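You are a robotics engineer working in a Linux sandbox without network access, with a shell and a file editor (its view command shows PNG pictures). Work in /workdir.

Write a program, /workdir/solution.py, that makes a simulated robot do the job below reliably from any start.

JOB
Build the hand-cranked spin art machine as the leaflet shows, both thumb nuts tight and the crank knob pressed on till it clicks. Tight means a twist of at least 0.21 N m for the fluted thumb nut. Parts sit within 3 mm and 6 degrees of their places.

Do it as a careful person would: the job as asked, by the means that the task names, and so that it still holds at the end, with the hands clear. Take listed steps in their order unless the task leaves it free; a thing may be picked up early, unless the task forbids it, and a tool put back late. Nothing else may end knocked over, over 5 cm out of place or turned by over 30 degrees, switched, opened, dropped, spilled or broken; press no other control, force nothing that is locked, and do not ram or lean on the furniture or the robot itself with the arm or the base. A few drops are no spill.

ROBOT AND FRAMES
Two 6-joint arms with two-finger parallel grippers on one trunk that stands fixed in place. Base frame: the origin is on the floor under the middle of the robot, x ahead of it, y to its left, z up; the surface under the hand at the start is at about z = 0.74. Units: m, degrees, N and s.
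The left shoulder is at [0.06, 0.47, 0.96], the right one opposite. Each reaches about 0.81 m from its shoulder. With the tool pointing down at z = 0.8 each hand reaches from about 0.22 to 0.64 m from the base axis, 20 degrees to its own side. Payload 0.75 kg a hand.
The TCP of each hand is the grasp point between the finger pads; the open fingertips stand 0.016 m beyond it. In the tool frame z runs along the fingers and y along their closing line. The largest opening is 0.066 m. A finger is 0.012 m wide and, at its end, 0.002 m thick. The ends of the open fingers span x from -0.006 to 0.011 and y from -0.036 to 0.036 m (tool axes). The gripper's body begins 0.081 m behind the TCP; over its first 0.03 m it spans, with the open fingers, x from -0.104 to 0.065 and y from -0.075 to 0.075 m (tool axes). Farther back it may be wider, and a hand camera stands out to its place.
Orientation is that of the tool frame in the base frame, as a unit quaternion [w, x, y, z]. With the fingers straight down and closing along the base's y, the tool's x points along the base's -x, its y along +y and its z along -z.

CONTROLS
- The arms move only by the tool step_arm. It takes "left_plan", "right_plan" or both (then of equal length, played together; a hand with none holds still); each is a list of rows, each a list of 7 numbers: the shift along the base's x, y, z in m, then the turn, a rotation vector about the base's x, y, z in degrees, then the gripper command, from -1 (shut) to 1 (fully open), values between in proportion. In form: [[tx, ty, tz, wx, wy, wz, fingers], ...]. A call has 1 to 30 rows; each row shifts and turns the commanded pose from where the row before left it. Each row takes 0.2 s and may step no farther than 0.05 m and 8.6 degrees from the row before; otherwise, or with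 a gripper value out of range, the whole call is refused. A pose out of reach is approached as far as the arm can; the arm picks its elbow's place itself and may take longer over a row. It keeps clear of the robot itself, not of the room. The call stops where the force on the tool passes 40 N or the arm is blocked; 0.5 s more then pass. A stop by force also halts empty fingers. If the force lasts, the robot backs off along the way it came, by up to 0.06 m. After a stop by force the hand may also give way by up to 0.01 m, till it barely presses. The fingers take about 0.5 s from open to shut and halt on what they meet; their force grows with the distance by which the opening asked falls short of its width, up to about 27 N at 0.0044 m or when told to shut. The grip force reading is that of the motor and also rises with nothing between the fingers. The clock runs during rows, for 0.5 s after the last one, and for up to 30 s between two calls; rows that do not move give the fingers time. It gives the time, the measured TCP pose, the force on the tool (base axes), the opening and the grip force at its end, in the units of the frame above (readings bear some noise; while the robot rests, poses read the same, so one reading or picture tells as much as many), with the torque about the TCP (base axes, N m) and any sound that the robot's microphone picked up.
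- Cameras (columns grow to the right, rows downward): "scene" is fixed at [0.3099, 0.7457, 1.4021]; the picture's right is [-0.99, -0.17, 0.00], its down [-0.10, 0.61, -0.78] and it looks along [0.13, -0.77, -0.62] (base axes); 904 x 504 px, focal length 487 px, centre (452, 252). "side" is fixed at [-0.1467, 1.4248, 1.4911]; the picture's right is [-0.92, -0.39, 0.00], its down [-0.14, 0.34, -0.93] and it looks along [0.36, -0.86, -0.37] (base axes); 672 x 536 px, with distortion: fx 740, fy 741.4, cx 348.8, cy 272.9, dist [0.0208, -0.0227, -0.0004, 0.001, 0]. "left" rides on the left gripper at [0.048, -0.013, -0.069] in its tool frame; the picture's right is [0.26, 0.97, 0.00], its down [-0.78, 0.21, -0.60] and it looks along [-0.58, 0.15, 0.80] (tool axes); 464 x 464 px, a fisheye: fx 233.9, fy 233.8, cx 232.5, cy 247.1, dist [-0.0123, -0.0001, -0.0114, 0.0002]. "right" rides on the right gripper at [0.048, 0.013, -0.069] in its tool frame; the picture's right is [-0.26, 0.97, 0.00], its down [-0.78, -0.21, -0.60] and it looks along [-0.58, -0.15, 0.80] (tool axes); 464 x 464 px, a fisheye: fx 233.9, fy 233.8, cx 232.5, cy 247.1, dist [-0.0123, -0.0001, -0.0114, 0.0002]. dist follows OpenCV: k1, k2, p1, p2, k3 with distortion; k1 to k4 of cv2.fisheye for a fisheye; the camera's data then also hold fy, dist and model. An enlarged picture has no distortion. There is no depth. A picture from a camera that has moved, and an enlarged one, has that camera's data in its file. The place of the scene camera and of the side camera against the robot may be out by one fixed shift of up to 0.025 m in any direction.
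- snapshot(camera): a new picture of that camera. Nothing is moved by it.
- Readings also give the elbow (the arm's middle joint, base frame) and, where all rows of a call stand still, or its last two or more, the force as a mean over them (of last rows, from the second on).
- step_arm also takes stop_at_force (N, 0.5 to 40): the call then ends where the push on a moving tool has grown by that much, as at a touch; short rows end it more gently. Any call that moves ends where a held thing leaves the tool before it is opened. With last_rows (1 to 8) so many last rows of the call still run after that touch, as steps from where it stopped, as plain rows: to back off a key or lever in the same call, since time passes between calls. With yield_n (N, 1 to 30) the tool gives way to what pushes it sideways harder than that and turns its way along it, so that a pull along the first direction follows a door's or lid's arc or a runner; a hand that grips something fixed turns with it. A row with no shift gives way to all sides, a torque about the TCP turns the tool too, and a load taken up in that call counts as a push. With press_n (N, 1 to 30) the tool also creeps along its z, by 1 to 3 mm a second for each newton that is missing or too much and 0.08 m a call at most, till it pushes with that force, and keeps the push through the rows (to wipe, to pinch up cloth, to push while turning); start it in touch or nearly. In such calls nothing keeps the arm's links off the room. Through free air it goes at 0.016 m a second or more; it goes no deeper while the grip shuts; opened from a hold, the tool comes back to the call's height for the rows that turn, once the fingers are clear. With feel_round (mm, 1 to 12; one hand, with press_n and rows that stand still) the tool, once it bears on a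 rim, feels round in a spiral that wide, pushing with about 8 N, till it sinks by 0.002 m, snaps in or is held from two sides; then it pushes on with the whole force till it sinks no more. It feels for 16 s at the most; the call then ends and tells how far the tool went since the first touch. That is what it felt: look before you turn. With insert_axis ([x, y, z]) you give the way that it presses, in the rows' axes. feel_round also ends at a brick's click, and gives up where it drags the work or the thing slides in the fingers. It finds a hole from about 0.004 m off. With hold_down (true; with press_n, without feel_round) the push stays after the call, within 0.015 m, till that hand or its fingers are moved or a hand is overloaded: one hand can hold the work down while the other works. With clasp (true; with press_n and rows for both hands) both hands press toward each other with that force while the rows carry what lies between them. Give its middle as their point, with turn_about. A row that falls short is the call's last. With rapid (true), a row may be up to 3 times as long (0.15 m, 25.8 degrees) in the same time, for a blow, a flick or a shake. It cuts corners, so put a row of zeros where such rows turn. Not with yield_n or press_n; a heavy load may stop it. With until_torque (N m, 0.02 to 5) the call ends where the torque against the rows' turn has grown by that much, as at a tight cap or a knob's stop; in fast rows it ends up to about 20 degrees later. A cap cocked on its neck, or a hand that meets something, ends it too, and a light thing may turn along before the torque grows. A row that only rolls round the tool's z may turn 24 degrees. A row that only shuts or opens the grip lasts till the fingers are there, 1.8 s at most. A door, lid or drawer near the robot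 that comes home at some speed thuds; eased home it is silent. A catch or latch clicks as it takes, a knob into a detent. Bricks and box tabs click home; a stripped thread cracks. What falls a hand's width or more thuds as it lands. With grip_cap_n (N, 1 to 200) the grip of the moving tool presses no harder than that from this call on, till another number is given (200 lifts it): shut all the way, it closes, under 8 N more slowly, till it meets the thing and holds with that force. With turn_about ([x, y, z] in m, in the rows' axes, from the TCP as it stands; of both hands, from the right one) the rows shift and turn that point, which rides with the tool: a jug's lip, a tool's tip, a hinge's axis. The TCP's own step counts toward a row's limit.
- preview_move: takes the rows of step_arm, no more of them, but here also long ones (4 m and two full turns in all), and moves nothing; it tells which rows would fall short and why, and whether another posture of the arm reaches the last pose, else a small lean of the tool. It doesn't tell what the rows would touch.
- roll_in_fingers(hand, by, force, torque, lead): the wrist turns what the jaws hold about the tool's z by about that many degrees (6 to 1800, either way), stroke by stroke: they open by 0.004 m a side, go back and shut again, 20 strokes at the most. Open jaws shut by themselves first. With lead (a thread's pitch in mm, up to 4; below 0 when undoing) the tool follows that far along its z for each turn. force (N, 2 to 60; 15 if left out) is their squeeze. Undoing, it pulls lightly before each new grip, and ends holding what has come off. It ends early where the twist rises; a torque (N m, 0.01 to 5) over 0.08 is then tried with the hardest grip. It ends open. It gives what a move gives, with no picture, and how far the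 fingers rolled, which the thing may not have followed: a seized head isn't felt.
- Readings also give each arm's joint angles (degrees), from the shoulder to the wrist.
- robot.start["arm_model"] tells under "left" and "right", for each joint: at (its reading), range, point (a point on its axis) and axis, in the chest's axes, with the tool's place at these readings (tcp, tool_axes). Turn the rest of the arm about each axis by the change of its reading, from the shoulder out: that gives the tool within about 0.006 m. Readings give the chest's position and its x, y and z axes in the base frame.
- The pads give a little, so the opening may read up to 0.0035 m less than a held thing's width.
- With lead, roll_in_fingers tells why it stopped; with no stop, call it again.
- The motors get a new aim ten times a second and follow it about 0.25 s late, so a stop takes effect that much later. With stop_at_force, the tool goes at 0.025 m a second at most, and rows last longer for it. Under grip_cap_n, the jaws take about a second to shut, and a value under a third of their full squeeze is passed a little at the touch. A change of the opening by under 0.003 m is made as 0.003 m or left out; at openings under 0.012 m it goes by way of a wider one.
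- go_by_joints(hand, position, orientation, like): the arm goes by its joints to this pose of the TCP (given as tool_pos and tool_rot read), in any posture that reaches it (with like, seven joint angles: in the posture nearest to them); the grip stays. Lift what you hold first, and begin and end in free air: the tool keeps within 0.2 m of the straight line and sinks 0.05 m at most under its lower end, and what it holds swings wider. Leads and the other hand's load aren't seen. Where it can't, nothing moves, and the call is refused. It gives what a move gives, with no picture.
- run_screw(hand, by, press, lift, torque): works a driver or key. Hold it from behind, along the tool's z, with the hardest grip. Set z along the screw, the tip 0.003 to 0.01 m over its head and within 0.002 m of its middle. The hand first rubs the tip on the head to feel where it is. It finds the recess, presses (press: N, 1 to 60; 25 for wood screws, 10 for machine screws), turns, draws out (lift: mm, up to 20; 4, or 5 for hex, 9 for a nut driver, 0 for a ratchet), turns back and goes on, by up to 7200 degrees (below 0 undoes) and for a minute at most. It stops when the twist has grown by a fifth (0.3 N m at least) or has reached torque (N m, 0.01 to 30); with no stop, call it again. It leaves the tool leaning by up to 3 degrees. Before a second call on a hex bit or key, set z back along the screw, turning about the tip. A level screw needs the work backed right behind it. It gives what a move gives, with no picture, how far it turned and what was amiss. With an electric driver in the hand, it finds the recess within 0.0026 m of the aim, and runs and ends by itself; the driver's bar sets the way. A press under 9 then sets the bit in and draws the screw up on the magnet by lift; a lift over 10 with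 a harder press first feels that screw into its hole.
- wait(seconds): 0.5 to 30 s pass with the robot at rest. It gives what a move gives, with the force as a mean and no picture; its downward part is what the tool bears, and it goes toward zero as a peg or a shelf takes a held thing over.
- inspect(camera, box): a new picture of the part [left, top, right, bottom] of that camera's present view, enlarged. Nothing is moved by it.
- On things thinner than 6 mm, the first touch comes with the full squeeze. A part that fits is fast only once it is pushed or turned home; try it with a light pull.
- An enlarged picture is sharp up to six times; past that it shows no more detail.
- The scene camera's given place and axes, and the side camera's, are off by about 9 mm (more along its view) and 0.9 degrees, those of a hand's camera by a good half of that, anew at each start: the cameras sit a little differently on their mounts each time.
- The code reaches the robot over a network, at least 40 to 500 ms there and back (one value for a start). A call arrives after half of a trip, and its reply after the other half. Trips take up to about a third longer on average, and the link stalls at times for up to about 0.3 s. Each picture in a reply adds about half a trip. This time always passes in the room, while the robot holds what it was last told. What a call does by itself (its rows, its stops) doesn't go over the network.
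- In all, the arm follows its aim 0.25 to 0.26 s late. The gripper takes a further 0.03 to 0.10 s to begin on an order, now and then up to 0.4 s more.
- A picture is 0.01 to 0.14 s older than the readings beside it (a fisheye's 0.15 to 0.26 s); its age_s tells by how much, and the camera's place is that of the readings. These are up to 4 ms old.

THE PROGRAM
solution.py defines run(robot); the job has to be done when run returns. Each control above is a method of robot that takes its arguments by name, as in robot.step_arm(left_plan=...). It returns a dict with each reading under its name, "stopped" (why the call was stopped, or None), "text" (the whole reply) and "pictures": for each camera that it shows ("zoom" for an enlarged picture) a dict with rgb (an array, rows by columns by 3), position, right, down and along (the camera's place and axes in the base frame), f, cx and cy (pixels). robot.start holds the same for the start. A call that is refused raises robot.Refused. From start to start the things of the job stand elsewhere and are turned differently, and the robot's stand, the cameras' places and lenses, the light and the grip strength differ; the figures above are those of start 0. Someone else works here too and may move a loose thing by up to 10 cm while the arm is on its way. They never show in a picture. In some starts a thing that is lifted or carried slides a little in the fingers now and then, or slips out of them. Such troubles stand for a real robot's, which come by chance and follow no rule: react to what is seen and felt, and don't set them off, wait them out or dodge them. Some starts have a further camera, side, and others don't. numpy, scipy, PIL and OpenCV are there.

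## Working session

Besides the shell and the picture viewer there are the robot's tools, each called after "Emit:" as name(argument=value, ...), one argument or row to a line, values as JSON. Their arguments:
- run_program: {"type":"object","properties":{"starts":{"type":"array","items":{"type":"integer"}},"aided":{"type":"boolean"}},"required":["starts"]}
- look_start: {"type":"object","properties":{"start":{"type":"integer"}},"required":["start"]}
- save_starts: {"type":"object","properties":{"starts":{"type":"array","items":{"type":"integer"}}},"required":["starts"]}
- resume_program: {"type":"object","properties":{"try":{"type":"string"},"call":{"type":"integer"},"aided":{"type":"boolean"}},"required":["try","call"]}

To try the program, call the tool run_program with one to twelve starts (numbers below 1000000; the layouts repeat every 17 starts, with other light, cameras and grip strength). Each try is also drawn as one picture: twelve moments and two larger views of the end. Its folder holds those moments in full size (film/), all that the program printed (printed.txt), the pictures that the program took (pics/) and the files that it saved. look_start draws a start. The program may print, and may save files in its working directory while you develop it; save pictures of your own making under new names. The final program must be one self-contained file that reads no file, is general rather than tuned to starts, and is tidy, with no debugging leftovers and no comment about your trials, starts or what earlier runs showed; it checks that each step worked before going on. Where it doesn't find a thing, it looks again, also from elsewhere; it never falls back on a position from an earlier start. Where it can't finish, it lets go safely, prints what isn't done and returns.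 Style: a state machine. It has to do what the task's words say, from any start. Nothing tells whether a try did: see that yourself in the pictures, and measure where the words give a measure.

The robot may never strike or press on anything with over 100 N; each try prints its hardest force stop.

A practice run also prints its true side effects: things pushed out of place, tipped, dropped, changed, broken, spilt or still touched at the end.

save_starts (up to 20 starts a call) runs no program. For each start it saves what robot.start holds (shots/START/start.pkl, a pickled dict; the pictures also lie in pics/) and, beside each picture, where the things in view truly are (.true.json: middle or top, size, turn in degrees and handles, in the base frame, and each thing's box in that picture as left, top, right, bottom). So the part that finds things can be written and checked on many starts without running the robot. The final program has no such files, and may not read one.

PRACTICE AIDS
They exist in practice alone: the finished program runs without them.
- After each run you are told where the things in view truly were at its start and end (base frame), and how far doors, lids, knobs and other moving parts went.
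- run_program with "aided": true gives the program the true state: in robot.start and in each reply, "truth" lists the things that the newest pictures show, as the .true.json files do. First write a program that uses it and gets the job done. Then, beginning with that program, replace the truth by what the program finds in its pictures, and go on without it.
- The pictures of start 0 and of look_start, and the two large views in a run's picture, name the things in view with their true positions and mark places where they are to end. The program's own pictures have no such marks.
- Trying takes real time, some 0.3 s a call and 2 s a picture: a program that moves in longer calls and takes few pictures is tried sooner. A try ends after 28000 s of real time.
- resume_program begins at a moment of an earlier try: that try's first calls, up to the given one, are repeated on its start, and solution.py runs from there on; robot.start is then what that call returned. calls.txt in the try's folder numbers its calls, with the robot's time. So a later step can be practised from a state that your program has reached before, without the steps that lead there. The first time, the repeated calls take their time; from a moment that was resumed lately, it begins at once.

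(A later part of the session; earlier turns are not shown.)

```bash
cd /workdir; cat src/g_arm.py src/f_belief.py; cat dev/harness.py
```

```text
from f_belief import *


# ---------------------------------------------------------------- one arm: its calibration, its moves and its camera

OPEN, TIP, PAD = 0.066, 0.016, np.array([0.0007, 0.0, 0.012])


class Setback(Exception):
    """A step did not work out."""


class Stopped(Setback):
    """The robot cut a move short."""


class Arm:
    """Works in true hand poses. Its error is made of joint offsets, the stand's twist, the hand's twist and a drift."""

    OFFSETS, STAND, WRIST, DRIFT = slice(0, 6), slice(6, 12), slice(12, 18), slice(18, 24)
    SPREAD = np.r_[1.2, 0.8, 1.0, 3.5, 2.5, 3.5, np.diag(spread([1.5, 1.5, 3], 0.15)), np.diag(spread(1, 0.3)),
                   np.diag(spread(0.7, 0.15))]
    FINGER_FRAME = shift(0.0027, 0, -0.0015)
    DEAD_BAND = np.array([0.12, 0.8, 0.36, 0.08, 0.2, 0.17])
    JITTER = np.array([0.04, 0.06, 0.1, 0.05, 0.08, 0.06])

    def __init__(self, robot, side, belief):
        self.robot, self.side, self.belief = robot, side, belief
        self.error = np.zeros(len(self.SPREAD))
        belief.reset(self, np.diag(self.SPREAD))
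        self.lead = np.outer([-1, 1], self.DEAD_BAND)
        self.way = np.zeros(6)
        self.asked, self.held, self.grasp, self.parked, self.clicked = OPEN, None, None, False, False
        self.read(robot.start)
        self.aim = forward(side, self.q - self.sag(self.q))[0]
        self.looked_at = self.q
        self.view, self.white = View(robot.start["pictures"][side]), None
        self.mount = inv(forward(side, self.q)[0]) @ self.view.given

    # -- calibration

    def correct(self, change):
        self.error += change

    def frames(self):
        stand = twisted(shift(*shoulder(self.side)), self.error[self.STAND]) @ shift(*-shoulder(self.side))
        return stand, twisted(self.FINGER_FRAME, self.error[self.WRIST] + self.error[self.DRIFT])

    def hand_at(self, q):
        stand, wrist = self.frames()
        return stand @ forward(self.side, q + self.error[self.OFFSETS])[0] @ wrist

    def joints_for(self, hands):
        stand, wrist = self.frames()
        return inverse(self.side, inv(stand) @ hands @ inv(wrist)) - self.error[self.OFFSETS]

    def reach(self, hands):
        """From the shoulder to the wrist."""
        stand, wrist = self.frames()
        return (inv(stand) @ hands @ inv(wrist) @ shift(z=-HAND))[..., :3, 3] - shoulder(self.side)

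    @property
    def hand(self):
        return self.hand_at(self.q)

    @property
    def camera(self):
        return self.hand @ self.mount

    def sensitivity(self, point):
        """The twist about a point that rides on the hand, for each part of the error."""
        hand, points, axes = forward(self.side, self.q + self.error[self.OFFSETS])

        def turns(about, pivots):
            return np.vstack([np.cross(about, point - pivots).T, about.T])

        def frame(about, pivot):
            return np.hstack([np.vstack([about.T, np.zeros((3, 3))]), turns(about, pivot)])
        wrist = frame(hand[:3, :3].T, hand[:3, 3])
        return np.hstack([np.radians(turns(axes, points)), frame(np.eye(3), shoulder(self.side)), wrist, wrist])

    def calibrate_mount(self):
        """Finds the camera's true place on the hand from the open fingers. Tells whether that worked."""
        self.white = None
        views = [self.picture(), self.picture([132, 110, 332, 310])]
        hand = pose(tool_rotation(0), (0, 0, 1))
        things, camera = hand_things(hand, OPEN), hand @ self.mount
        for used, mm, degrees in ((views[:1], 6, 0.5), (views, 1.5, 0.3)):
            fit = Fit(used, camera, things[:2], things, np.vstack([spread(mm, degrees), np.zeros((12, 6))]), rounds=5)
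            camera = fit.camera
        if fit.overall > 0.6:
            self.mount = inv(hand) @ camera
        return fit.overall > 0.6

    # -- readings and pictures

    def read(self, reply):
        """Takes the joint angles from a reply, sharpened by the finer readings of the tool and the elbow."""
        side = self.side
        q = np.delete(reply[side + "_joint angles"], 2).astype(float)
        tool, points, axes = forward(side, q)
        elbow = np.radians(np.cross(axes, points[2] - points).T) * [1, 1, 0, 0, 0, 0]
        off = difference(pose(quat_matrix(reply[side + "_tool_rot"]), reply[side + "_tool_pos"]), tool)
        weight = 1 / np.repeat([0.035, 0.035, 1e-4, 7e-4, 3e-4], 3)
        self.q = q + np.linalg.lstsq(np.vstack([np.eye(6), jacobian(side, q), elbow]) * weight[:, None],
                                     np.r_[np.zeros(6), off, reply[side + "_elbow"] - points[2]] * weight, rcond=None)[0]
        self.opening, self.force, self.moment = (np.array(reply[f"{side}_{name}"]) for name in ("opening", "force", "moment"))
        self.clicked |= any(word in reply["text"].partition("heard")[2] for word in ("click", "snap"))
        self.reply = reply

    def rest(self, seconds=0.5):
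        self.read(self.robot.wait(seconds=seconds))

    def picture(self, box=None):
        travel = np.linalg.norm(self.q - self.looked_at)
        kept = np.ones(len(self.error))
        kept[self.DRIFT] = np.exp(-travel / 30)
        self.belief.fade(self, kept, np.diag(self.SPREAD * np.sqrt(1 - kept ** 2)))
        self.error, self.looked_at = self.error * kept, self.q
        if box is None:
            self.view = View(self.robot.snapshot(camera=self.side)["pictures"][self.side], self.white)
            self.white = self.view.white
            return self.view
        return View(self.robot.inspect(camera=self.side, box=[int(x) for x in box])["pictures"]["zoom"], self.white)

    def pixels(self, points):
        return self.view.project(apply(inv(self.camera), np.atleast_2d(points)))

    def close_up(self, points, margin=10):
        """An enlarged picture of the part of the view that shows these points."""
        pixels = np.clip(self.pixels(points), 0, self.view.size)
        half = np.clip(np.ptp(pixels, axis=0).max() / 2 + margin, 40, 120)
        middle = np.clip((pixels.min(0) + pixels.max(0)) / 2, half, self.view.size - half)
        return self.picture([*middle - half, *middle + half])

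    def own_things(self):
        """What of the hand and its load may hide things."""
        hand = self.hand
        if self.held:
            self.held.pose = hand @ inv(self.grasp)
        return hand_things(hand, self.opening + 0.001 * bool(self.held)) + [self.held] * bool(self.held)

    # -- moves

    @staticmethod
    def sag(q):
        upper, fore = np.sin(np.radians(q[1] + 11)), np.sin(np.radians(q[1] + q[2]))
        return np.array([0, 0.8 * upper + 0.53 * fore, 0.45 * fore, 0, 0, 0])

    def take_aim(self):
        """Sets the commanded pose outright, so that it is known exactly."""
        reply = self.robot.go_by_joints(hand=self.side, position=self.aim[:3, 3].tolist(),
                                        orientation=matrix_quat(self.aim[:3, :3]).tolist(),
                                        like=np.insert(self.q, 2, 0).tolist())
        self.read(reply)

    def send(self, aims, **options):
        """Commands these poses in turn, one a row."""
        rows = []
        for aim in aims:
            step = difference(aim, self.aim)
            parts = int(max(np.linalg.norm(step[:3]) / 0.049, np.linalg.norm(step[3:]) / np.radians(8.5))) + 1
            rows += [[*step[:3] / parts, *np.degrees(step[3:]) / parts, 2 * self.asked / OPEN - 1]] * parts
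            self.aim = aim
        for first in range(0, len(rows), 30):
            self.absorb(self.robot.step_arm(**{self.side + "_plan": np.array(rows[first:first + 30]).tolist()}, **options))

    def absorb(self, reply):
        self.read(reply)
        if reply["stopped"]:
            self.aim, self.way = forward(self.side, self.q)[0], np.zeros(6)
            raise Stopped(reply["stopped"])

    def command(self, q):
        """The pose to ask for so that the joints come to rest at these angles."""
        lead = self.lead.mean(0) + self.way * (self.lead[1] - self.lead[0]) / 2
        return forward(self.side, q - self.sag(q) + lead)[0]

    def follow(self, path, free=True, **options):
        """Goes through joint angles, leading each joint by its dead band. Moves in free air teach it the bands."""
        aims, last = [], self.q
        for q in path:
            moving = np.abs(q - last) > 0.02
            self.way = np.where(moving, np.sign(q - last), self.way * 0.5)
            aims.append(self.command(q))
            last = np.where(moving, q, last)
        # The robot leaves out very small turns; a slight roll and its undoing make it take the last pose in full.
        roll = pose(rot_z(0.6 * SIDES[self.side] * (1 if self.way[5] > 0 else -1)))
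        self.send(aims[:-1] + [aims[-1] @ roll, aims[-1]], **options)
        if free and np.linalg.norm(self.reach(self.hand)) < 0.592:
            miss = np.clip(self.q - path[-1], -1, 1) * (np.abs(self.way) > 0.9)
            self.lead -= miss * np.where(np.outer([-1, 1], self.way) > 0, 0.5, 0.3)
            middle, band = self.lead.mean(0), (self.lead[1] - self.lead[0]) / 2
            self.lead = middle + np.outer([-1, 1], np.clip(band, 0.5 * self.DEAD_BAND, 1.6 * self.DEAD_BAND))

    def glide(self, hands, pace=0.035, **options):
        """Goes through hand poses that lie close together, at about this pace a row, easing in and out."""
        steps = np.array([difference(b, a) for a, b in zip(hands, hands[1:])])
        effort = np.maximum(np.linalg.norm(steps[:, :3], axis=1) / pace, np.linalg.norm(steps[:, 3:], axis=1) / 0.125)
        done = np.r_[0, np.cumsum(effort + 1e-6)]
        count = int(np.ceil(done[-1] + min(done[-1], 1.5)))
        speed = np.minimum(np.minimum(np.arange(count) + 1.5, count - np.arange(count)), 2.5)
        joints = self.joints_for(np.array(hands))
        stops = np.cumsum(speed) / speed.sum() * done[-1]
        self.follow(np.array([np.interp(stops, done, joints[:, j]) for j in range(6)]).T, **options)

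    def line(self, goal, pace=0.02, **options):
        self.glide(straight(self.hand, goal), pace, **options)

    def miss(self, goal, point):
        """The twist that takes a point of the hand to where the goal puts it."""
        return difference(goal @ shift(*point), self.hand @ shift(*point))

    def nudge(self, goal, point, lever=0.06, **options):
        """One small move toward the goal. Only joints that help are moved, and they are spared a change of direction."""
        weight = np.array([1, 1, 0.5, lever, lever, lever])
        off = self.miss(goal, point) * weight
        J = self.sensitivity(apply(self.hand, point))[:, self.OFFSETS] * weight[:, None]
        offers = []
        for used in (np.arange(1, 64)[:, None] >> np.arange(6)) & 1 > 0:
            change = np.zeros(6)
            change[used] = np.linalg.solve(J[:, used].T @ J[:, used] + 5e-8 * np.eye(used.sum()), J[:, used].T @ off)
            jitter = used * np.where(change * self.way > 0, self.JITTER, self.JITTER + 0.15 * self.DEAD_BAND)
            offers.append((np.sum((off - J @ change) ** 2) + np.sum((J * jitter) ** 2) + 5e-8 * change @ change, change))
        self.follow([self.q + min(offers, key=lambda offer: offer[0])[1]], **options)

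    def home_in(self, goal, point, within=0.0005, lever=0.06, tries=6, **options):
        """Nudges the hand till a point of it is where the goal puts it. Gives what is left."""
        for attempt in range(tries + 1):
            off = np.linalg.norm(self.miss(goal, point) * [1, 1, 0.5, lever, lever, lever])
            if off < within or attempt == tries:
                return off
            self.nudge(goal, point, lever, **options)

    @property
    def rolled(self):
        """How far the hand is turned about its own axis."""
        return -SIDES[self.side] * self.q[5]

    @property
    def twist(self):
        """The torque that the hand exerts about its own axis."""
        return -self.moment @ self.hand[:3, 2]

    def roll(self, degrees, pace, **options):
        """Turns the hand about its own axis, which takes the last joint alone."""
        count = int(abs(degrees) / pace) + 1
        row = [0.0, 0.0, 0.0, *(self.aim[:3, 2] * degrees / count).tolist(), 2 * self.asked / OPEN - 1]
        self.aim = self.aim @ pose(rot_z(degrees))
        for first in range(0, count, 30):
            self.absorb(self.robot.step_arm(**{self.side + "_plan": [row] * min(30, count - first)}, **options))

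    def grip(self, opening, rows=1, **options):
        self.asked = float(np.clip(opening, 0, OPEN))
        self.send([self.aim] * rows, **options)


def straight(start, goal):
    step = difference(goal, start)
    count = int(max(np.linalg.norm(step[:3]) / 0.01, np.linalg.norm(step[3:]) / 0.06)) + 1
    return [twisted(start, step * k / count) for k in range(count + 1)]
from e_vision import *


# ---------------------------------------------------------------- one filter over the arms' errors and the things' poses

GOOD_FIT = 0.6


def lever(offset):
    """Takes a twist about one point to the twist about a point at this offset."""
    link = np.eye(6)
    link[:3, 3:] = np.cross(np.eye(3), offset).T
    return link


class Belief:
    """A Kalman filter. Each owner keeps its own estimate and takes corrections; the covariance is kept here."""

    def __init__(self):
        self.covariance, self.slots = np.zeros((0, 0)), {}

    def reset(self, owner, root):
        """Forgets all about an owner's error but its spread."""
        if owner not in self.slots:
            self.slots[owner] = slice(len(self.covariance), len(self.covariance) + len(root))
            self.covariance = np.pad(self.covariance, (0, len(root)))
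        self.fade(owner, np.zeros(len(root)), root)

    def fade(self, owner, kept, root):
        slot = self.slots[owner]
        self.covariance[slot] *= kept[:, None]
        self.covariance[:, slot] *= kept
        self.loosen(owner, root)

    def loosen(self, owner, root):
        slot = self.slots[owner]
        self.covariance[slot, slot] += root @ root.T

    def tie(self, thing, parent, root):
        """The thing now sits on the parent, with some play."""
        self.reset(thing, 0 * root)
        link, own, other = lever(thing.pose[:3, 3] - parent.pose[:3, 3]), self.slots[thing], self.slots[parent]
        self.covariance[own] = link @ self.covariance[other]
        self.covariance[:, own] = self.covariance[:, other] @ link.T
        self.loosen(thing, root)

    def predict(self, arm, subjects):
        """How the camera and the subjects move with the errors, and the root of their covariance."""
        eye = arm.camera[:3, 3]
        gain = np.zeros((6 * len(subjects) + 6, len(self.covariance)))
        gain[:6, self.slots[arm]] = arm.sensitivity(eye)
        noise = [np.diag(spread(0.15, 0.05))]
        for k, thing in enumerate(subjects):
            gain[6 * k + 6:6 * k + 12, self.slots[thing]] = np.eye(6)
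            blur = 0.002 * np.linalg.norm(thing.middle - eye)
            noise.append(np.repeat([blur, blur / thing.shape.radius], 3))
        return gain, np.linalg.cholesky(gain @ self.covariance @ gain.T + np.diag(np.concatenate(noise) ** 2))

    @staticmethod
    def best_fit(arm, views, subjects, things, root):
        before, fits = [thing.pose for thing in subjects], []
        for start in np.vstack([np.zeros(root.shape[1]), np.random.default_rng(0).normal(0, 0.7, (4, root.shape[1]))]):
            fits.append(Fit(views, arm.camera, subjects, things, root, 6, start, arm.own_things()))
            for thing, at in zip(subjects, before):
                thing.pose = at
            if fits[-1].overall > 0.82 or fits[0].sway < 5:
                break
        return max(fits, key=lambda fit: fit.overall)

    def observe(self, arm, views, subjects, things, repeats=2):
        """Fits the subjects in an arm's views and learns from those that fit well. Gives these."""
        camera = arm.camera
        gain, root = self.predict(arm, subjects)
        fit = self.best_fit(arm, views, subjects, things, root)
        if repeats and subjects[0].kind == "base" and fit.overall < 0.88:
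            freer = np.hstack([root, np.eye(len(root), 6) @ spread(3, 0.8)])
            if self.best_fit(arm, views, subjects, things, freer).overall > max(fit.overall + 0.05, GOOD_FIT):
                self.loosen(arm, np.diag(0.4 * arm.SPREAD))
                return self.observe(arm, views, subjects, things, repeats - 1)
        for thing, support in zip(subjects, fit.support):
            thing.score = support
        good = [thing for thing, count in zip(subjects, fit.count)
                if thing.score > GOOD_FIT + 0.12 * (fit.sway > 12) and count >= 12]
        if len(good) < len(subjects):
            return self.observe(arm, views, good, things, repeats) if good else []
        link = np.linalg.solve(root, gain @ self.covariance).T
        for owner, slot in self.slots.items():
            owner.correct(link[slot] @ fit.value)
        if repeats and np.linalg.norm(difference(fit.camera, camera)[3:]) > np.radians(1.2):
            return self.observe(arm, views, subjects, things, repeats - 1)
        self.covariance -= link @ (np.eye(len(root)) - fit.covariance) @ link.T
        self.covariance = (self.covariance + self.covariance.T) / 2
        return subjects
"""Dev harness: logging, checkpoints, resume. Settings in /workdir/dev/ctl.json: {"resume": [folder, n], "stop": done, "setbacks": n}"""
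import sys,os,json,time,io,traceback; sys.path[:0]=['/workdir/src','/workdir/dev']
os.environ.setdefault('OMP_NUM_THREADS','1')
import pickle,resource,re
import l_task, i_world, f_belief, e_vision, g_arm
from l_task import *
cv2.setNumThreads(1)
np.set_printoptions(precision=1,suppress=True,linewidth=250)
REG={**{'S'+k:v for k,v in SHAPES.items()},**{'Q'+k:v for k,v in SQUARES.items()},**{'U'+k:v for k,v in UNDER_SQUARES.items()},'F1':FINGERS[1],'F-1':FINGERS[-1],'palm':PALM,'deck':DECK,'stand':LEAFLET_STAND}
BACK={id(v):k for k,v in REG.items()}
class P(pickle.Pickler):
    def persistent_id(s,o):
        if isinstance(o,Proxy): return 'robot'
        if isinstance(o,View): return ('view',o.white,o.size,o.f,o.middle,o.fisheye,getattr(o,'radii',None) if o.fisheye else None)
        return BACK.get(id(o))
class U(pickle.Unpickler):
    robot=None
    def persistent_load(s,k):
        if isinstance(k,tuple):
            v=View.__new__(View); _,v.white,v.size,v.f,v.middle,v.fisheye,v.radii=k; v.angles=np.linspace(0,1.45,3000); return v
        return s.robot if k=='robot' else REG[k]
def loadp(path,robot=None):
    u=U(open(path,'rb')); u.robot=robot; return u.load()
class Halt(Exception): pass
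class Proxy:
    def __init__(s,r,n=0): s.r,s.n,s.start,s.Refused,s.t,s.texts=r,n,r.start,r.Refused,0,open('texts.txt','w')
    def __getattr__(s,k):
        f=getattr(s.r,k)
        def g(**a):
            s.n+=1
            try: r=f(**a)
            except s.Refused as e: log('REFUSED',k,e); raise
            s.t=r.get('t',s.t) or s.t
            for p in r.get('pictures',{}).values(): p['n']=s.n
            if 'truth' in r: s.truth=r['truth']
            if k not in('snapshot','inspect'):
                extra=' | '.join(l for l in r['text'].split('\n') if not l.startswith(('left_','right_','chest','t:')))
                print(s.n,k,{x:y for x,y in a.items() if 'plan' not in x},extra,[(x,y) for x,y in r.items() if 'sound' in x],file=s.texts,flush=True)
                if r.get('stopped') or k=='roll_in_fingers' or 'press_n' in a or any(w in extra for w in('heard',)): log('  !',k,re.sub(r"\w+ joints allow[^|]*",'',extra)[:300],[(r[x+'_tool_pos'],r[x+'_force']) for x in SIDES if x+'_plan' in a])
            return r
        return g
LOG=None; R=None; FITS=[]
def log(*a): print('%d %.0fs'%(R.n,R.t),*a,file=LOG,flush=True)
def mm(x): return np.asarray(x)*1e3
def tw(x): return np.r_[x[:3]*1e3,np.degrees(x[3:])]
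_v=View.__init__
def vinit(s,p,white=None): _v(s,p,white); s.n=p.get('n',0); s.meta={k:v for k,v in p.items() if k!='rgb'}
View.__init__=vinit
def snap(tag,views,camera,subjects,things):
    FITS.append(dict(n=R.n,tag=tag,views=[(v.n,v.meta,v.white) for v in views],camera=camera,sub=[(t.kind,t.pose,BACK.get(id(t.shape))) for t in subjects],things=[(t.kind,t.pose,BACK.get(id(t.shape))) for t in things if t not in subjects]))
def wrap(cls,name,after,before=None):
    f=getattr(cls,name)
    def g(s,*a,**k):
        b=before(s,*a,**k) if before else None
        r=f(s,*a,**k); after(s,r,b,*a,**k); return r
    setattr(cls,name,g)
def _obs(W,r,b,arm,views,subs):
    if subs:
        log('  obs',arm.side[0],'d',tw(difference(arm.hand,b)),' '.join('%s%s:%.0f'%('' if t in r else '~',t.kind,t.score*100) for t in subs)); snap('obs',views,arm.camera,subs,W.scene(arm))
wrap(World,'observe',_obs,lambda W,arm,v,s:arm.hand)
def _hold(W,r,b,arm,views):
    d=difference(inv(arm.grasp),inv(b)); log('  hold',r,'%.0f'%(arm.held.score*100),'moved(tool)',tw(d),'open %.1f'%(arm.opening*1e3)); sc=W.scene(arm); snap('hold',views,arm.camera,[arm.held],sc)
wrap(World,'check_hold',_hold,lambda W,arm,v:arm.grasp)
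wrap(World,'discover',lambda W,r,b,arm,k:log('  found',[(t.kind,round(t.score*100),tuple(np.round(t.pose[:2,3]*1e3).astype(int).tolist())) for t in r],'missing',W.missing()))
wrap(World,'find_square',lambda W,r,b,arm,g:log('  square',r,'%.2f'%g.square_score,'%.1f'%g.square,'vs base %.1f'%((yaw(g.pose)+g.square-yaw(W.base.pose)+45)%90-45)))
wrap(World,'look',lambda W,r,b,arm:[log('  doubted',t.kind,mm(t.pose[:2,3])) for t in W.things if t.doubted and t not in b],lambda W,arm:[t for t in W.things if t.doubted])
wrap(World,'find_leaflet',lambda W,r,b,arm:log('  leaflet',W.leaflet and mm(W.leaflet.pose[:2,3]-W.base.pose[:2,3])))
wrap(Arm,'calibrate_mount',lambda a,r,b:log('  mount',r))
wrap(Arm,'home_in',lambda a,r,b,goal,point,*x,**k:R.n>b and log('  home %.1f in %d'%(r*1e3,R.n-b),tw(difference(a.hand@shift(*point),goal@shift(*point)))),lambda a,*x,**k:R.n)
def off(B): return tw(difference(B.arm.hand@inv(B.arm.grasp),B.goal))
wrap(Builder,'sink',lambda B,r,b,h,*x,**k:log('  sink to %.1f'%(h*1e3),off(B)))
TR=[]
wrap(Arm,'nudge',lambda a,r,b,*x,**k:a.held and BB and TR.append('(%.1f %.1f|%.1f)'%tuple(off(BB[0])[:3])))
BB=[]
wrap(Builder,'feed',lambda B,r,b,h,*x,**k:log('  feed to %.1f'%(h*1e3),r,''.join(TR),off(B)[3:],'F',B.arm.force),lambda *a,**k:TR.clear())
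def _mv(B,m,b):
    if m.part: log('  plan %.1f'%m.cost,m.arm.side,m.part.kind,mm(m.part.pose[:2,3]),'lean %.0f'%(180-tilt(m.part.pose@m.grasp.taken)),'seat' if m.spot is None else 'spot %s'%mm(m.spot[:2,3]),'cpu %.1f'%(time.process_time()-b))
wrap(Builder,'best_move',_mv,lambda B:time.process_time())
wrap(Arm,'roll',lambda a,r,b,d,*x,**k:d>0 and log('  roll %.0f -> %.1f twist %.2f open %.1f'%(d,a.rolled,a.twist,a.opening*1e3),off(BB[0])[:3]))
wrap(World,'find_turn',lambda W,r,b,arm,w,ri,an:log('  turn',w.kind,r,'%.1f'%wrapped(yaw(w.pose)-yaw(W.base.pose),180)))
wrap(Arm,'follow',lambda a,r,b,*x,**k:a.asked==0 and not a.held and a.force[2]>7 and log('  push',mm(apply(a.hand,(0,0,TIP))),a.force))
_fa=e_vision.fit_alone
def fa(views,camera,thing,things,root,rounds=4):
    b=thing.pose; r=_fa(views,camera,thing,things,root,rounds); log('  alone',thing.kind,'%.0f'%(r.overall*100),tw(difference(thing.pose,b))); snap('alone',views,camera,[thing],things); return r
l_task.fit_alone=fa
def run(robot):
    global LOG,R
    ctl=json.load(open('/workdir/dev/ctl.json')); LOG=open('log.txt','w'); os.makedirs('ck',exist_ok=True); R=Proxy(robot)
    if ctl.get('resume') and robot.start.get('t',0)>0:
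        folder,n=ctl['resume'][os.getcwd().split('start')[-1]]; R.n=n; B,name=loadp('/workdir/runs/%s/ck/%d.pkl'%(folder,n),R); state=getattr(B,name); B.tight=getattr(B,'tight',False); [setattr(a,'clicked',getattr(a,'clicked',False)) for a in B.world.arms.values()]; exec(ctl.get('exec',''),globals(),{'B':B})
        if ctl.get('state'): state=getattr(B,ctl['state'])
    else: B=Builder(R); state=B.calibrate
    BB.append(B); setbacks=0; t0=time.time()
    try:
        while state:
            name=state.__name__
            if ctl.get('nonuts') and B.done in(9,10) and name=='choose': B.done=11
            if name in('choose','insert','tighten','press','release','take','survey','check','finish'): P(open('ck/%d.pkl'%R.n,'wb')).dump((B,name))
            if B.done>=ctl.get('stop',99) or B.tries['search']>=ctl.get('searches',9) or setbacks>=ctl.get('setbacks',99): break
            log(name.upper(),B.done,B.step.kind)
            try: state=state()
            except (Setback,robot.Refused) as e:
                log('SETBACK',e); B.trouble,state=e,B.recover; setbacks+=1
    except Exception: log('CRASH',traceback.format_exc())
    log('END done',B.done,'real %.0f cpu %.0f rss %d'%(time.time()-t0,time.process_time(),resource.getrusage(0).ru_maxrss/1024)); pickle.dump(FITS,open('fits.pkl','wb'))
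```

```bash
cd /workdir; cat src/i_world.py src/h_find.py src/d_parts.py
```

```text
from h_find import *


# ---------------------------------------------------------------- what is known of the things on the table

KIT = {**dict.fromkeys(KEY_COLOURS, 1), "bush": 3, "pillar": 2, "nut": 2}
SMALL = ("bush", "pillar", "nut", "knob", "crank arm", "spindle gear")
LOPSIDED = ("bridge", "knob", "crank arm")
DECK = Shape([Solid(None, block(770, 833, 356, 1220))])
LEAFLET_STAND = Shape([Solid(None, block(0, 3, 480, 260, (0, 135)))])
TABLE_LOW, TABLE_HIGH = np.array([-0.25, -0.7]), np.array([0.5, 0.7])


def on_table(thing):
    """How far off a part may be that was found on the table."""
    wide = 3 + 50 * thing.shape.radius
    return spread([wide, wide, 0.3], [0.3, 0.3, {"nut": 15, "spindle gear": 10}.get(thing.kind, 4 if wide > 6 else 8)])


class World:
    def __init__(self, robot):
        self.belief = Belief()
        self.arms = {side: Arm(robot, side, self.belief) for side in SIDES}
        self.things = [Thing("deck", shift(), DECK)]
        self.base = self.leaflet = None
        self.fallen = set()

    @property
    def certain(self):
        return [thing for thing in self.things if not thing.doubted]

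    def scene(self, arm):
        return self.certain + arm.own_things()

    def first(self, kind):
        return next(thing for thing in self.things if thing.kind == kind)

    def loose(self, kind):
        return [thing for thing in self.things if thing.kind == kind and thing.seat is None and not thing.doubted]

    def missing(self):
        kinds = [thing.kind for thing in self.certain]
        kinds += [arm.held.kind for arm in self.arms.values() if arm.held]
        return [kind for kind, count in KIT.items() if kinds.count(kind) < count]

    def add(self, thing, root):
        self.things.append(thing)
        self.belief.reset(thing, root)

    def observe(self, arm, views, subjects):
        """Learns from a fit of the subjects and gives those that fit. What is seated rides with the base."""
        seen = self.belief.observe(arm, views, subjects, self.certain) if subjects else []
        for thing in self.things:
            if thing.seat is not None and thing in seen:
                thing.seat = inv(self.base.pose) @ thing.pose
            elif thing.seat is not None:
                thing.pose = self.base.pose @ thing.seat
        return seen

    def look(self, arm):
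        """Takes a picture, learns from the loose things in it and doubts those that it should show but doesn't."""
        view = arm.picture()
        near = [thing for thing in self.certain if thing.seat is None and view.shows(arm.pixels(thing.points)).mean() > 0.25
                and np.linalg.norm(thing.middle - arm.camera[:3, 3]) < 0.38 + thing.shape.radius]
        seen = self.observe(arm, [view], [thing for thing in near if thing is self.base])
        parts = [thing for thing in near if thing.kind in KIT]
        seen += self.observe(arm, [view], parts)
        for thing in parts:
            if thing not in seen:
                again = Thing(thing.kind, thing.pose)
                others = [other for other in self.scene(arm) if other is not thing]
                fit = fit_alone([view], arm.camera, again, others, on_table(thing))
                if fit.count[0] >= 20 and fit.overall > GOOD_FIT + 0.1:
                    thing.pose = again.pose
                    self.belief.reset(thing, on_table(thing) / 2)
                thing.doubted = fit.count[0] >= 20 and fit.overall < GOOD_FIT - 0.1
        return seen

    def confirm(self, arm, part, points):
        """Takes a close look at these points of a loose part. Tells whether it is there, and learns how it lies."""
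        views = [arm.view, arm.close_up(points)]
        others = [thing for thing in self.scene(arm) if thing is not part]
        if part.kind in LOPSIDED:
            about = part.middle if part.kind != "bridge" else part.pose[:3, 3]
            tries = [Thing(part.kind, swung(part.pose, angle, about)) for angle in (0, 180)]
            scores = [fit_alone(views, arm.camera, thing, others, on_table(thing)).overall for thing in tries]
            if scores[1] > max(scores[0] + 0.03, GOOD_FIT):
                part.pose, part.doubted = tries[1].pose, False
                self.belief.reset(part, on_table(part) / 2)
        near, far = Thing(part.kind, part.pose), Thing(part.kind, part.pose)
        stays = fit_alone(views, arm.camera, near, others, on_table(part) / 4).overall
        if fit_alone(views, arm.camera, far, others, on_table(part)).overall > max(stays + 0.05, GOOD_FIT):
            part.pose, part.doubted = far.pose, False
            self.belief.reset(part, on_table(part) / 2)
        part.doubted = part.doubted or not self.observe(arm, views, [part])
        return not part.doubted

    def find_square(self, arm, gear):
        """Finds how the square end of a gear's shaft is turned. Tells whether that worked."""
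        tries = [Thing("square", gear.pose @ pose(rot_z(angle)), SQUARES[gear.kind]) for angle in range(0, 90, 15)]
        view, others = arm.close_up(tries[0].points), [thing for thing in self.scene(arm) if thing is not gear]
        others.append(Thing(gear.kind, gear.pose, UNDER_SQUARES[gear.kind]))
        fit = max((fit_alone([view], arm.camera, thing, others, spread(1, [0.3, 0.3, 6])) for thing in tries),
                  key=lambda fit: fit.overall)
        gear.square, gear.square_score = yaw(inv(gear.pose) @ fit.subjects[0].pose), fit.overall
        return fit.overall > 0.45

    def find_turn(self, arm, wheel, rider, angles):
        """Finds how far a seated part has turned with what rides on it. Tells whether that worked."""
        view, axis, fits = arm.close_up(np.vstack([wheel.points, rider.points])), wheel.pose[:3, 3], []
        others = [thing for thing in self.scene(arm) if thing not in (wheel, rider)]
        root = np.vstack([np.zeros((6, 6)), *(lever(thing.pose[:3, 3] - axis) @ spread(0.8, [0.3, 0.3, 6]) for thing in (wheel, rider))])
        for angle in angles:
            pair = [Thing(thing.kind, swung(thing.pose, angle, axis)) for thing in (wheel, rider)]
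            fits.append(Fit([view], arm.camera, pair, pair + others, root, 5))
        best = max(fits, key=lambda fit: fit.overall)
        for thing, found in zip((wheel, rider), best.subjects) if best.overall > GOOD_FIT else ():
            thing.pose, thing.seat, thing.doubted = found.pose, inv(self.base.pose) @ found.pose, False
        return best.overall > GOOD_FIT

    def check_hold(self, arm, views):
        """Measures how the part sits in the fingers. Tells whether that worked."""
        hand, part, things = arm.hand, arm.held, self.scene(arm)
        axes = np.kron(np.eye(2), hand[:3, :3])
        axes[:3, 3:] = np.cross(hand[:3, :3].T, part.pose[:3, 3] - apply(hand, PAD)).T
        for root in (spread([2, 0.7, 2], [1.5, 3, 2.5]), spread([5, 1, 5], [3, 10, 6])):
            again = Thing(part.kind, part.pose)
            part.score = fit_alone(views, arm.camera, again, [t for t in things if t is not part], axes @ root, 5).overall
            if part.score > GOOD_FIT:
                arm.grasp = inv(again.pose) @ hand
                return True
        return False

    def settle(self):
        """After a touch the base may have shifted, and what is seated with it."""
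        self.belief.loosen(self.base, spread([0.7, 0.7, 0], [0, 0, 0.2]))
        for thing in self.certain:
            if thing.seat is not None:
                self.belief.tie(thing, self.base, spread(0.5, [0.3, 0.3, 0.2 if thing.kind == "bridge" else 4]))

    def find_base(self, arm):
        view = arm.picture()
        root = np.hstack([np.vstack([spread(3, 2.5), np.zeros((6, 6))]),
                          np.vstack([np.zeros((6, 6)), spread([6, 6, 0.3], [0.1, 0.1, 3])])])
        for at in Scan(view, arm.camera, self.scene(arm)).bases():
            base = Thing("base", at)
            if Fit([view], arm.camera, [base], self.things + [base], root, 6, riders=arm.own_things()).overall > 0.6:
                self.base = base
                self.add(base, spread([15, 15, 0.3], [0.1, 0.1, 3]))
                return bool(self.observe(arm, [view], [base]))
        return False

    def find_leaflet(self, arm):
        """The leaflet stands somewhere behind the base. It is in the way, and its drawings are not parts."""
        tries = [Thing("leaflet", pose(rot_z(-90), self.base.pose[:3, 3] + (0.235, y, 0))) for y in np.arange(-0.3, 0.31, 0.06)]
        fits = [fit_alone([arm.view], arm.camera, thing, self.scene(arm), spread([25, 25, 0.5], [0.5, 0.5, 5]), 5)
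                for thing in tries]
        best = max(fits, key=lambda fit: fit.overall * (fit.count[0] > 80))
        if best.overall > 0.82 and best.count[0] > 80:
            self.leaflet = best.subjects[0]
            stand = Thing("stand", self.leaflet.pose, LEAFLET_STAND)
            self.things = [thing for thing in self.things if thing.kind not in KIT
                           or LEAFLET_STAND.distance(apply(inv(stand.pose), thing.middle[None]) * [1, 1, 0])[0] > 0]
            self.things += [self.leaflet, stand]

    def discover(self, arm, kinds):
        """Searches the newest picture for parts of these kinds, the large ones first. Gives those found."""
        if {"nut", "knob", "pillar"} & set(kinds):
            kinds = {"nut", "knob", "pillar", *kinds}
        found, close_ups = [], []
        for small in (False, True):
            group = [kind for kind in KIT if kind in kinds and (kind in SMALL) == small]
            scan = Scan(arm.view, arm.camera, self.scene(arm)) if group else None
            offers = [self.examine(arm, scan, kind, guesses, close_ups)
                      for kind in group for guesses in scan.candidates(kind, kind in self.fallen)]
            for thing in sorted(filter(None, offers), key=lambda thing: -thing.score):
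                rivals = [other for other in self.certain if overlapping(thing, other)]
                if all(other.kind in KIT and other.seat is None and other.score < thing.score - 0.1 for other in rivals):
                    self.things = [other for other in self.things if other not in rivals]
                    self.add(thing, on_table(thing))
                    found.append(thing)
        if found:
            self.observe(arm, [arm.view, *close_ups], found)
        missing = self.missing()
        self.things = [thing for thing in self.things if not thing.doubted or thing.kind in missing]
        return found

    def examine(self, arm, scan, kind, guesses, close_ups):
        """The best of some guesses as a thing, if its edges are where they should be."""
        things, offers = self.scene(arm), []
        for at in guesses:
            thing = Thing(kind, at)
            place = (thing.middle - self.base.pose[:3, 3])[:2]
            if scan.in_sight(thing) < 0.75 or (place < TABLE_LOW).any() or (place > TABLE_HIGH).any():
                continue
            thing.score = fit_alone([arm.view], arm.camera, thing, things, on_table(thing)).overall
            if kind in SMALL and thing.score > 0.5:
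                inside = apply(inv(arm.camera), thing.points)
                if not any(view.shows(view.project(inside)).all() for view in close_ups):
                    close_ups.append(arm.close_up(thing.points))
                view = max(close_ups, key=lambda view: view.shows(view.project(inside)).mean())
                thing.score = fit_alone([view], arm.camera, thing, things, on_table(thing) / 2).overall
            if thing.score > 0.82 and scan.stands_out(thing) if KEY_COLOURS[kind] == "white" else thing.score > GOOD_FIT:
                offers.append(thing)
        return max(offers, key=lambda thing: thing.score, default=None)


def overlapping(a, b):
    if np.linalg.norm(a.middle - b.middle) > a.shape.radius + b.shape.radius:
        return False
    return any(np.mean(one.shape.distance(apply(inv(one.pose), other.points)) < -0.001) > 0.08
               or one.shape.distance(apply(inv(one.pose), other.middle[None]))[0] < -0.001 for one, other in ((a, b), (b, a))) \
        or np.linalg.norm(a.middle - b.middle) < 0.008 + 0.3 * min(a.shape.radius, b.shape.radius) * (a.kind == b.kind)
from g_arm import *


# ---------------------------------------------------------------- finding parts in a picture

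KEY_COLOURS = {"bush": "brass", "pillar": "steel", "crank gear": "orange", "double gear": "green",
               "spindle gear": "yellow", "bridge": "white", "nut": "black", "teal bottle": "teal",
               "pink bottle": "pink", "bowl": "blue", "cradle": "purple", "canvas": "white", "ring": "red",
               "crank arm": "orange", "knob": "black"}
OBLONG = ("bridge", "cradle", "canvas", "crank arm")
REVERSIBLE = ("bush", "pillar", "canvas")
PILLAR_MOUTH = Shape([Solid("black", Cone(40, 41, 6.3))])


def resting_poses(kind):
    """The ways in which a part can lie on a level surface, upright first."""
    points = SHAPES[kind].outline(UP, 0.002)[:, :3]
    centre = points.mean(0) * [1, 0, 1]
    turns = [rot([np.radians(angle), 0, 0]) for angle in range(360)]
    heights = np.array([-((points - centre) @ R[2]).min() for R in turns])
    lowest = heights <= ndimage.minimum_filter1d(heights, 25, mode="wrap")
    last = 90 if kind in REVERSIBLE else 270 if kind == "crank arm" else 180
    return [pose(turns[k], -turns[k] @ centre + heights[k] * UP) for k in range(last + 1) if lowest[k] or k == 0]


RESTS = {kind: resting_poses(kind) for kind in KEY_COLOURS}


class Scan:
    """The patches of colour in a view that the known things do not explain."""

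    def __init__(self, view, camera, things):
        self.view, self.camera, self.things = view, camera, things
        self.eye, size = camera[:3, 3], tuple(int(n) for n in view.size)
        grid = np.stack(np.meshgrid(*(np.arange(0.5, n, 2) for n in size)), -1)
        rays = self.rays(grid.reshape(-1, 2))
        depth, colour, _, owner = cast(things, self.eye, rays)
        furniture = np.array([thing.kind not in KEY_COLOURS and thing.kind != "base" for thing in things] + [False])
        blind = furniture[owner] | (depth > 0.6) | ~view.shows(grid.reshape(-1, 2), 4)
        self.depth, self.colour, blind = (cv2.resize(np.float32(x).reshape(grid.shape[:2]), size, interpolation=cv2.INTER_NEAREST)
                                          for x in (depth, colour, blind))
        self.usable = ~grown(blind > 0, 3)
        self.hue, self.sat, self.value = hue_sat_value(cv2.GaussianBlur(view.rgb, (0, 0), 0.6))

    def rays(self, pixels):
        return self.view.rays(pixels) @ self.camera[:3, :3].T

    def ground(self, pixel, height):
        ray = self.rays(np.array([pixel]))[0]
        return self.eye + ray * (height - self.eye[2]) / min(ray[2], -0.05)

    def shown(self, *colours):
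        return np.isin(self.colour, [COLOURS.index(colour) for colour in colours])

    def backdrop(self, window, grounds=("table", "slate")):
        """The brightness of the ground round each pixel."""
        level = np.zeros_like(self.value)
        for ground in grounds:
            known = self.shown(ground) & self.usable & (self.sat < 0.3)
            nearest = ndimage.distance_transform_edt(~known[::2, ::2], return_distances=False, return_indices=True)
            filled = np.uint8(np.clip(self.value[::2, ::2][tuple(nearest)], 0, 255))
            smooth = cv2.resize(cv2.medianBlur(filled, window), self.value.shape[::-1])
            level = np.where(self.shown("slate") | (ground == "table"), smooth, level)
        return level

    def mask(self, colour):
        if colour in HUES:
            mask, alike = likeness(colour, self.hue, self.sat) > 0.5, [colour, "orange" if colour == "brass" else colour]
        elif colour == "white":
            mask, alike = (self.value > 1.09 * self.backdrop(61)) & (self.sat < 0.2), ["white", "steel"]
        else:
            mask = (self.value < {"black": 0.55, "steel": 0.85}[colour] * self.backdrop(31)) & (self.sat < 0.35)
            alike = [c for c in COLOURS if c not in ("table", "slate")]
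        return mask & self.usable & ~grown(self.shown(*alike), 2)

    def blobs(self, colour, join=1):
        """The pixels of each patch of a colour."""
        mask = self.mask(colour)
        labels, _ = ndimage.label(grown(mask, join))
        labels *= mask
        brightness = self.value / (self.backdrop(31, ("table",)) + 1)
        for k, box in enumerate(ndimage.find_objects(labels)):
            pixels = np.argwhere(labels[box] == k + 1)[:, ::-1] + [box[1].start, box[0].start]
            dull = np.median(brightness[pixels[:, 1], pixels[:, 0]]) < 0.92
            if len(pixels) >= 12 and (dull or colour != "brass"):
                yield pixels

    def guesses(self, blob, shape, colour, rests, yaws):
        """Poses in which the shape covers the blob, each with its overlap, the best first."""
        centre = blob.mean(0)
        column, row = np.rint(centre).astype(int)
        behind = self.eye + self.rays(centre[None])[0] * self.depth[row, column]
        floor = behind[2] if TABLE_Z + 0.005 < behind[2] < TABLE_Z + 0.02 else TABLE_Z
        across = 2 * shape.radius * self.view.f[0] / np.linalg.norm(self.ground(centre, floor + shape.high[2]) - self.eye)
        slim = min(0.8 * (shape.high - shape.low)[0] / shape.radius, 1)
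        if not 0.35 * slim * across < np.ptp(blob, axis=0).max() + 2 < 1.6 * across:
            return []
        stride = max(int(np.sqrt(np.prod(np.ptp(blob, axis=0) + 0.6 * across)) / 40), 1)
        low, high = np.maximum(blob.min(0) - int(0.3 * across), 0), np.minimum(blob.max(0) + int(0.3 * across), self.view.size)
        pixels = np.mgrid[low[0]:high[0]:stride, low[1]:high[1]:stride].reshape(2, -1).T
        pixels = pixels[self.usable[pixels[:, 1], pixels[:, 0]]]
        own = np.zeros(self.usable.shape, bool)
        own[blob[:, 1], blob[:, 0]] = True
        own, depth, rays = own[pixels[:, 1], pixels[:, 0]], self.depth[pixels[:, 1], pixels[:, 0]], self.rays(pixels)
        found = []
        for rest in rests if own.sum() > 8 else ():
            for angle in np.arange(0, 360, 360 / yaws(rest)):
                thing = Thing(None, pose(rot_z(angle), (0, 0, floor)) @ rest, shape)
                height = thing.middle[2]
                thing.pose[:3, 3] += self.ground(centre, height) - thing.middle
                for _ in range(3):
                    far, colours, _, _ = cast([thing], self.eye, rays)
                    covers = (colours == COLOURS.index(colour)) & (far < depth + 0.002)
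                    overlap = (covers & own).sum() / (covers | own).sum()
                    if not covers.any():
                        break
                    step = self.ground(pixels[own].mean(0), height) - self.ground(pixels[covers].mean(0), height)
                    thing.pose[:3, 3] += step
                    if overlap < 0.2 or np.linalg.norm(step) < 0.06 * shape.radius:
                        break
                found.append((overlap, thing.pose))
        return sorted(found, key=lambda guess: -guess[0])

    def candidates(self, kind, fallen):
        """For each patch that may be such a part: some distinct poses that explain it."""
        rests = RESTS[kind] if fallen else RESTS[kind][1:2] if kind == "knob" else RESTS[kind][:1]
        searches = [(SHAPES[kind], KEY_COLOURS[kind], rests)]
        if kind == "pillar":
            searches = [(PILLAR_MOUTH, "black", rests[:1]), (SHAPES[kind], "steel", rests[1:])]

        def yaws(rest):
            return 1 if abs(rest[2, 2]) > 0.99 and kind not in OBLONG else 48 if kind == "bridge" else 16
        for shape, colour, rests in searches:
            for blob in self.blobs(colour) if rests else ():
                chosen = []
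                guesses = self.guesses(blob, shape, colour, rests, yaws)
                for overlap, at in guesses:
                    distinct = all(np.linalg.norm(difference(at, other)[3:]) > 0.7 for other in chosen)
                    if overlap > max(0.35, 0.75 * guesses[0][0]) and distinct and len(chosen) < 3:
                        chosen.append(at)
                if chosen:
                    yield chosen

    def in_sight(self, thing):
        """The share of a thing that neither the picture's rim nor a known thing hides."""
        points = thing.points
        pixels = self.view.project(apply(inv(self.camera), points))
        column, row = np.clip(np.rint(pixels), 0, self.view.size - 1).astype(int).T
        before = np.linalg.norm(points - self.eye, axis=1) < self.depth[row, column] + 0.005
        return np.mean(self.view.shows(pixels) & before)

    def stands_out(self, thing):
        """Whether a white thing is brighter than the table nearly all round."""
        rim = thing.points[thing.points[:, 2] > thing.middle[2] - 0.003]
        pixels = self.view.project(apply(inv(self.camera), rim))
        inside = np.zeros(self.usable.shape, np.uint8)
        cv2.fillConvexPoly(inside, cv2.convexHull(np.int32(np.rint(pixels))), 1)
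        round_it = grown(inside, 7) & ~grown(inside, 3)
        level = np.median(self.value[inside > 0])
        return np.mean((self.value[round_it] < 0.95 * level) & (self.usable | self.shown("paper"))[round_it]) > 0.8

    def bases(self):
        """Poses of the base that pairs of teal and pink rings suggest."""
        height = TABLE_Z + HOLDER_TOP / 1e3 - 0.004
        teals, pinks = ([self.ground(blob.mean(0), height) for blob in self.blobs(colour) if len(blob) > 60]
                        for colour in ("teal", "pink"))
        for teal in teals:
            for pink in pinks:
                if abs(np.linalg.norm(teal - pink) * 1e3 - 2 * HOLDER_Y) < 20:
                    across = unit(teal - pink)
                    R = np.array([np.cross(across, UP), across, UP]).T
                    yield pose(R, (*(teal + pink)[:2] / 2, TABLE_Z)) @ shift(x=STUD_X / 1e3)


def disc(radius):
    return np.uint8(np.hypot(*np.mgrid[-radius:radius + 1, -radius:radius + 1]) <= radius + 0.1)


def grown(mask, pixels):
    return cv2.dilate(np.uint8(mask), disc(pixels)) > 0
from c_solids import *


# ---------------------------------------------------------------- the kit's parts and the hand (mm)

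PLATE_TOP, PIN_TOP, STUD_TOP, HOLDER_TOP = 16, 50, 75, 30.3
SPINDLE_X, MIDDLE_X, CRANK_X, STUD_X, HOLDER_Y = -56, 12, 85, 158, 50
BUSH_FOOT, GEAR_FOOT, BRIDGE_FOOT, BRIDGE_TOP, RING_FOOT = 17, 25, 57, 65, 43.6
CRANK_THROW, KNOB_TOP = 38, 35.4


def teeth(colour, count, z0, z1, root, tip):
    corners = [(r, side * width / 2, z) for r, width in ((root - 0.6, 5.4), (tip, 1.2)) for side in (-1, 1)
               for z in (z0 + 2, z1 - 2)] + [(r, 0, z) for r in (root - 0.6, tip) for z in (z0, z1)]
    return [Solid(colour, Hull(np.array(corners) @ rot_z(360 * k / count).T)) for k in range(count)]


def square_end(colour, z0, z1):
    return [Solid(colour, block(z0, z1 - 1.6, 11, 11)), Solid(colour, block(z1 - 1.6, z1, 11, 11, taper=1.6))]


def spacer(colour, radius, height, bore):
    return turned(colour, [(0, radius - 0.5), (0.5, radius), (height - 0.5, radius), (height, radius - 0.5)],
                  [(0, bore + 1), (1, bore), (height - 1, bore), (height, bore + 1)])


def base_solids():
    solids = [Solid("slate", block(3, PLATE_TOP - 0.7, 360, 143.6)),
              Solid("slate", block(PLATE_TOP - 0.7, PLATE_TOP, 360, 143.6, taper=0.7))]
    for colour, y in (("teal", HOLDER_Y), ("pink", -HOLDER_Y)):
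        solids += turned(colour, [(PLATE_TOP, 20.5), (HOLDER_TOP - 0.9, 20.5), (HOLDER_TOP, 19.6)],
                         [(PLATE_TOP, 15.6), (HOLDER_TOP - 0.9, 15.6), (HOLDER_TOP, 16.5)], (-STUD_X, y))
    for x in (-STUD_X, STUD_X):
        solids += turned("steel", [(PLATE_TOP, 4), (STUD_TOP - 1.5, 4), (STUD_TOP, 2.8)], at=(x, 0))
    for x in (SPINDLE_X, MIDDLE_X, CRANK_X):
        solids += turned("steel", [(PLATE_TOP, 3), (PIN_TOP - 1.3, 3), (PIN_TOP, 1.7)], at=(x, 0))
    return solids


def bridge_solids():
    holes = [Cone(0, 8, r, at=(x, 0)) for x, r in ((-STUD_X, 4.7), (STUD_X, 4.7), (SPINDLE_X, 8.7), (CRANK_X, 8.7))]
    boss = turned("white", [(8, 14), (18.5, 14), (20, 12.5)], [(8, 8.7), (20, 8.7)], (SPINDLE_X, 0))
    return [Solid("white", block(0, 8, 352.4, 45.2), *holes), *boss]


def nut_solids():
    lobe = [(x, side * y, z) for x, y, z in ((12, 5, 6), (12, 5, 19.8), (15.4, 1.8, 7.3), (15.4, 1.8, 18.5),
                                             (14.2, 1.8, 6), (14.2, 1.8, 19.8)) for side in (-1, 1)]
    return [Solid("black", Cone(0, 6, 8.9), Cone(0, 6, 4)), Solid("black", Cone(6, 19.8, 13.5), Cone(6, 19.8, 6)),
            Solid("brass", Cone(6, 19.8, 6), Cone(6, 19.8, 3.9)),
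            *[Solid("black", Hull(np.array(lobe) @ rot_z(45 * k).T)) for k in range(8)]]


def bottle_solids(colour):
    return turned(colour, [(0, 14), (1, 14.9), (56, 14.9), (64, 9.2)]) + \
        turned("white", [(64, 9.4), (74.5, 9.4), (76, 4), (88, 2.5)])


def cradle_solids():
    solids = [Solid("purple", Cone(0, 13, 17)), Solid("purple", block(13, 17, 109.8, 57.4))]
    for end in (-1, 1):
        solids.append(Solid("purple", block(17, 24, 3.6, 57.4, (end * 53.1, 0))))
        solids += [Solid("purple", block(17, 24, 33, 2.4, (end * 34.8, side * 27.5))) for side in (-1, 1)]
    return solids


def crank_arm_solids():
    return [Solid("orange", Cone(0, 13.6, 13.85), block(0, 13.6, 11.7, 11.7)),
            Solid("orange", block(0, 9.7, CRANK_THROW - 7, 17.6, (CRANK_THROW / 2 + 3.5, 0))),
            Solid("orange", Cone(0, 9.7, 8.8, at=(CRANK_THROW, 0))),
            *turned("steel", [(9.7, 3.95), (26.8, 3.95), (27.8, 3)], at=(CRANK_THROW, 0))]


def finger_solids(side):
    knuckle = [(12.65, 3.8, -20), (12.85, 17.75, -20), (-16.6, 3.35, -20), (-17, 14, -20)]
    tip = [(x, y, 16) for x in (5.7, -4.3) for y in (0, 1.65)]
    upper = [(17, 4, -38), (16.5, 24, -36), (-30, 6.5, -54), (-29, 26, -54), (-20, 6, -72), (-20, 26, -72),
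             (15, 7, -72), (15, 26, -72)]
    bulge = [(x, y, z) for x, z, inner in ((15, -36, 4), (21, -39, 4.5), (24.5, -44, 5), (24.5, -52, 6), (17, -59, 7))
             for y in (inner, 26)]
    mirror = np.array([1, side, 1])
    return [Solid("black", Hull((tip + knuckle) * mirror)), Solid(None, Hull((knuckle + upper) * mirror)),
            Solid(None, Hull(bulge * mirror))]


SHAPES = {name: Shape(solids) for name, solids in {
    "base": base_solids(),
    "bush": spacer("brass", 9.95, 8, 3.4),
    "pillar": spacer("steel", 9, 41, 4.35),
    "crank gear": turned("orange", [(0, 51.9), (8, 51.9), (8, 10.85), (30.8, 10.85), (30.8, 7.9), (41.5, 7.9)])
    + [Solid(None, Cone(41.5, 54, 7.7))] + teeth("orange", 44, 0, 8, 51.9, 57.5),
    "double gear": turned("green", [(9, 46.95), (17, 46.95), (17, 10.9), (31, 10.9)], [(9, 3.2), (31, 3.2)])
    + [Solid(None, Cone(0, 9, 20))] + teeth("green", 40, 9, 17, 46.95, 52.5),
    "spindle gear": turned("yellow", [(0, 12.8), (9, 12.8), (9, 14.4), (17, 14.4), (17, 10.95), (30.7, 10.95),
                                      (30.7, 7.95), (57.3, 7.95)])
    + [Solid(None, Cone(57.3, 70, 7.7))] + teeth("yellow", 14, 9, 17, 14.4, 20.1),
    "bridge": bridge_solids(),
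    "nut": nut_solids(),
    "teal bottle": bottle_solids("teal"),
    "pink bottle": bottle_solids("pink"),
    "bowl": turned("blue", [(0, 81.9), (51, 81.9), (52, 80.9)], [(0, 14.6), (6.5, 14.6), (6.5, 78.3), (52, 78.3)])
    + turned("blue", [(6.5, 18.2), (11.7, 18.2)], [(6.5, 14.6), (11.7, 14.6)]),
    "cradle": cradle_solids(),
    "canvas": [Solid("white", block(0, 15.3, 99.7, 49.6)), Solid("white", block(15.3, 16, 99.7, 49.6, taper=0.7))],
    "ring": turned("red", [(0, 86.7), (12.5, 86.7), (16, 82.8)], [(0, 83), (8.4, 83), (8.4, 67), (16, 67)]),
    "crank arm": crank_arm_solids(),
    "knob": turned("black", [(0, 10.8), (18, 10.8), (26.6, 12.4), (31, 12), (KNOB_TOP, 6.7)], [(0, 4), (18, 4)]),
    "leaflet": [Solid("paper", Hull([(x, 0.5 * up + 0.87 * back, 4 + 0.87 * up - 0.5 * back)
                                     for x in (-210, 210) for up in (0, 297) for back in (0, 3)]))],
}.items()}
SQUARES = {"crank gear": Shape(square_end("orange", 41.5, 54)), "spindle gear": Shape(square_end("yellow", 57.3, 70))}
UNDER_SQUARES = {kind: Shape([solid for solid in SHAPES[kind].solids if solid.colour]) for kind in SQUARES}
FINGERS = {side: Shape(finger_solids(side)) for side in (-1, 1)}
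PALM = Shape([Solid(None, block(-125, -70, 50, 150, (-5, 0)))])
```

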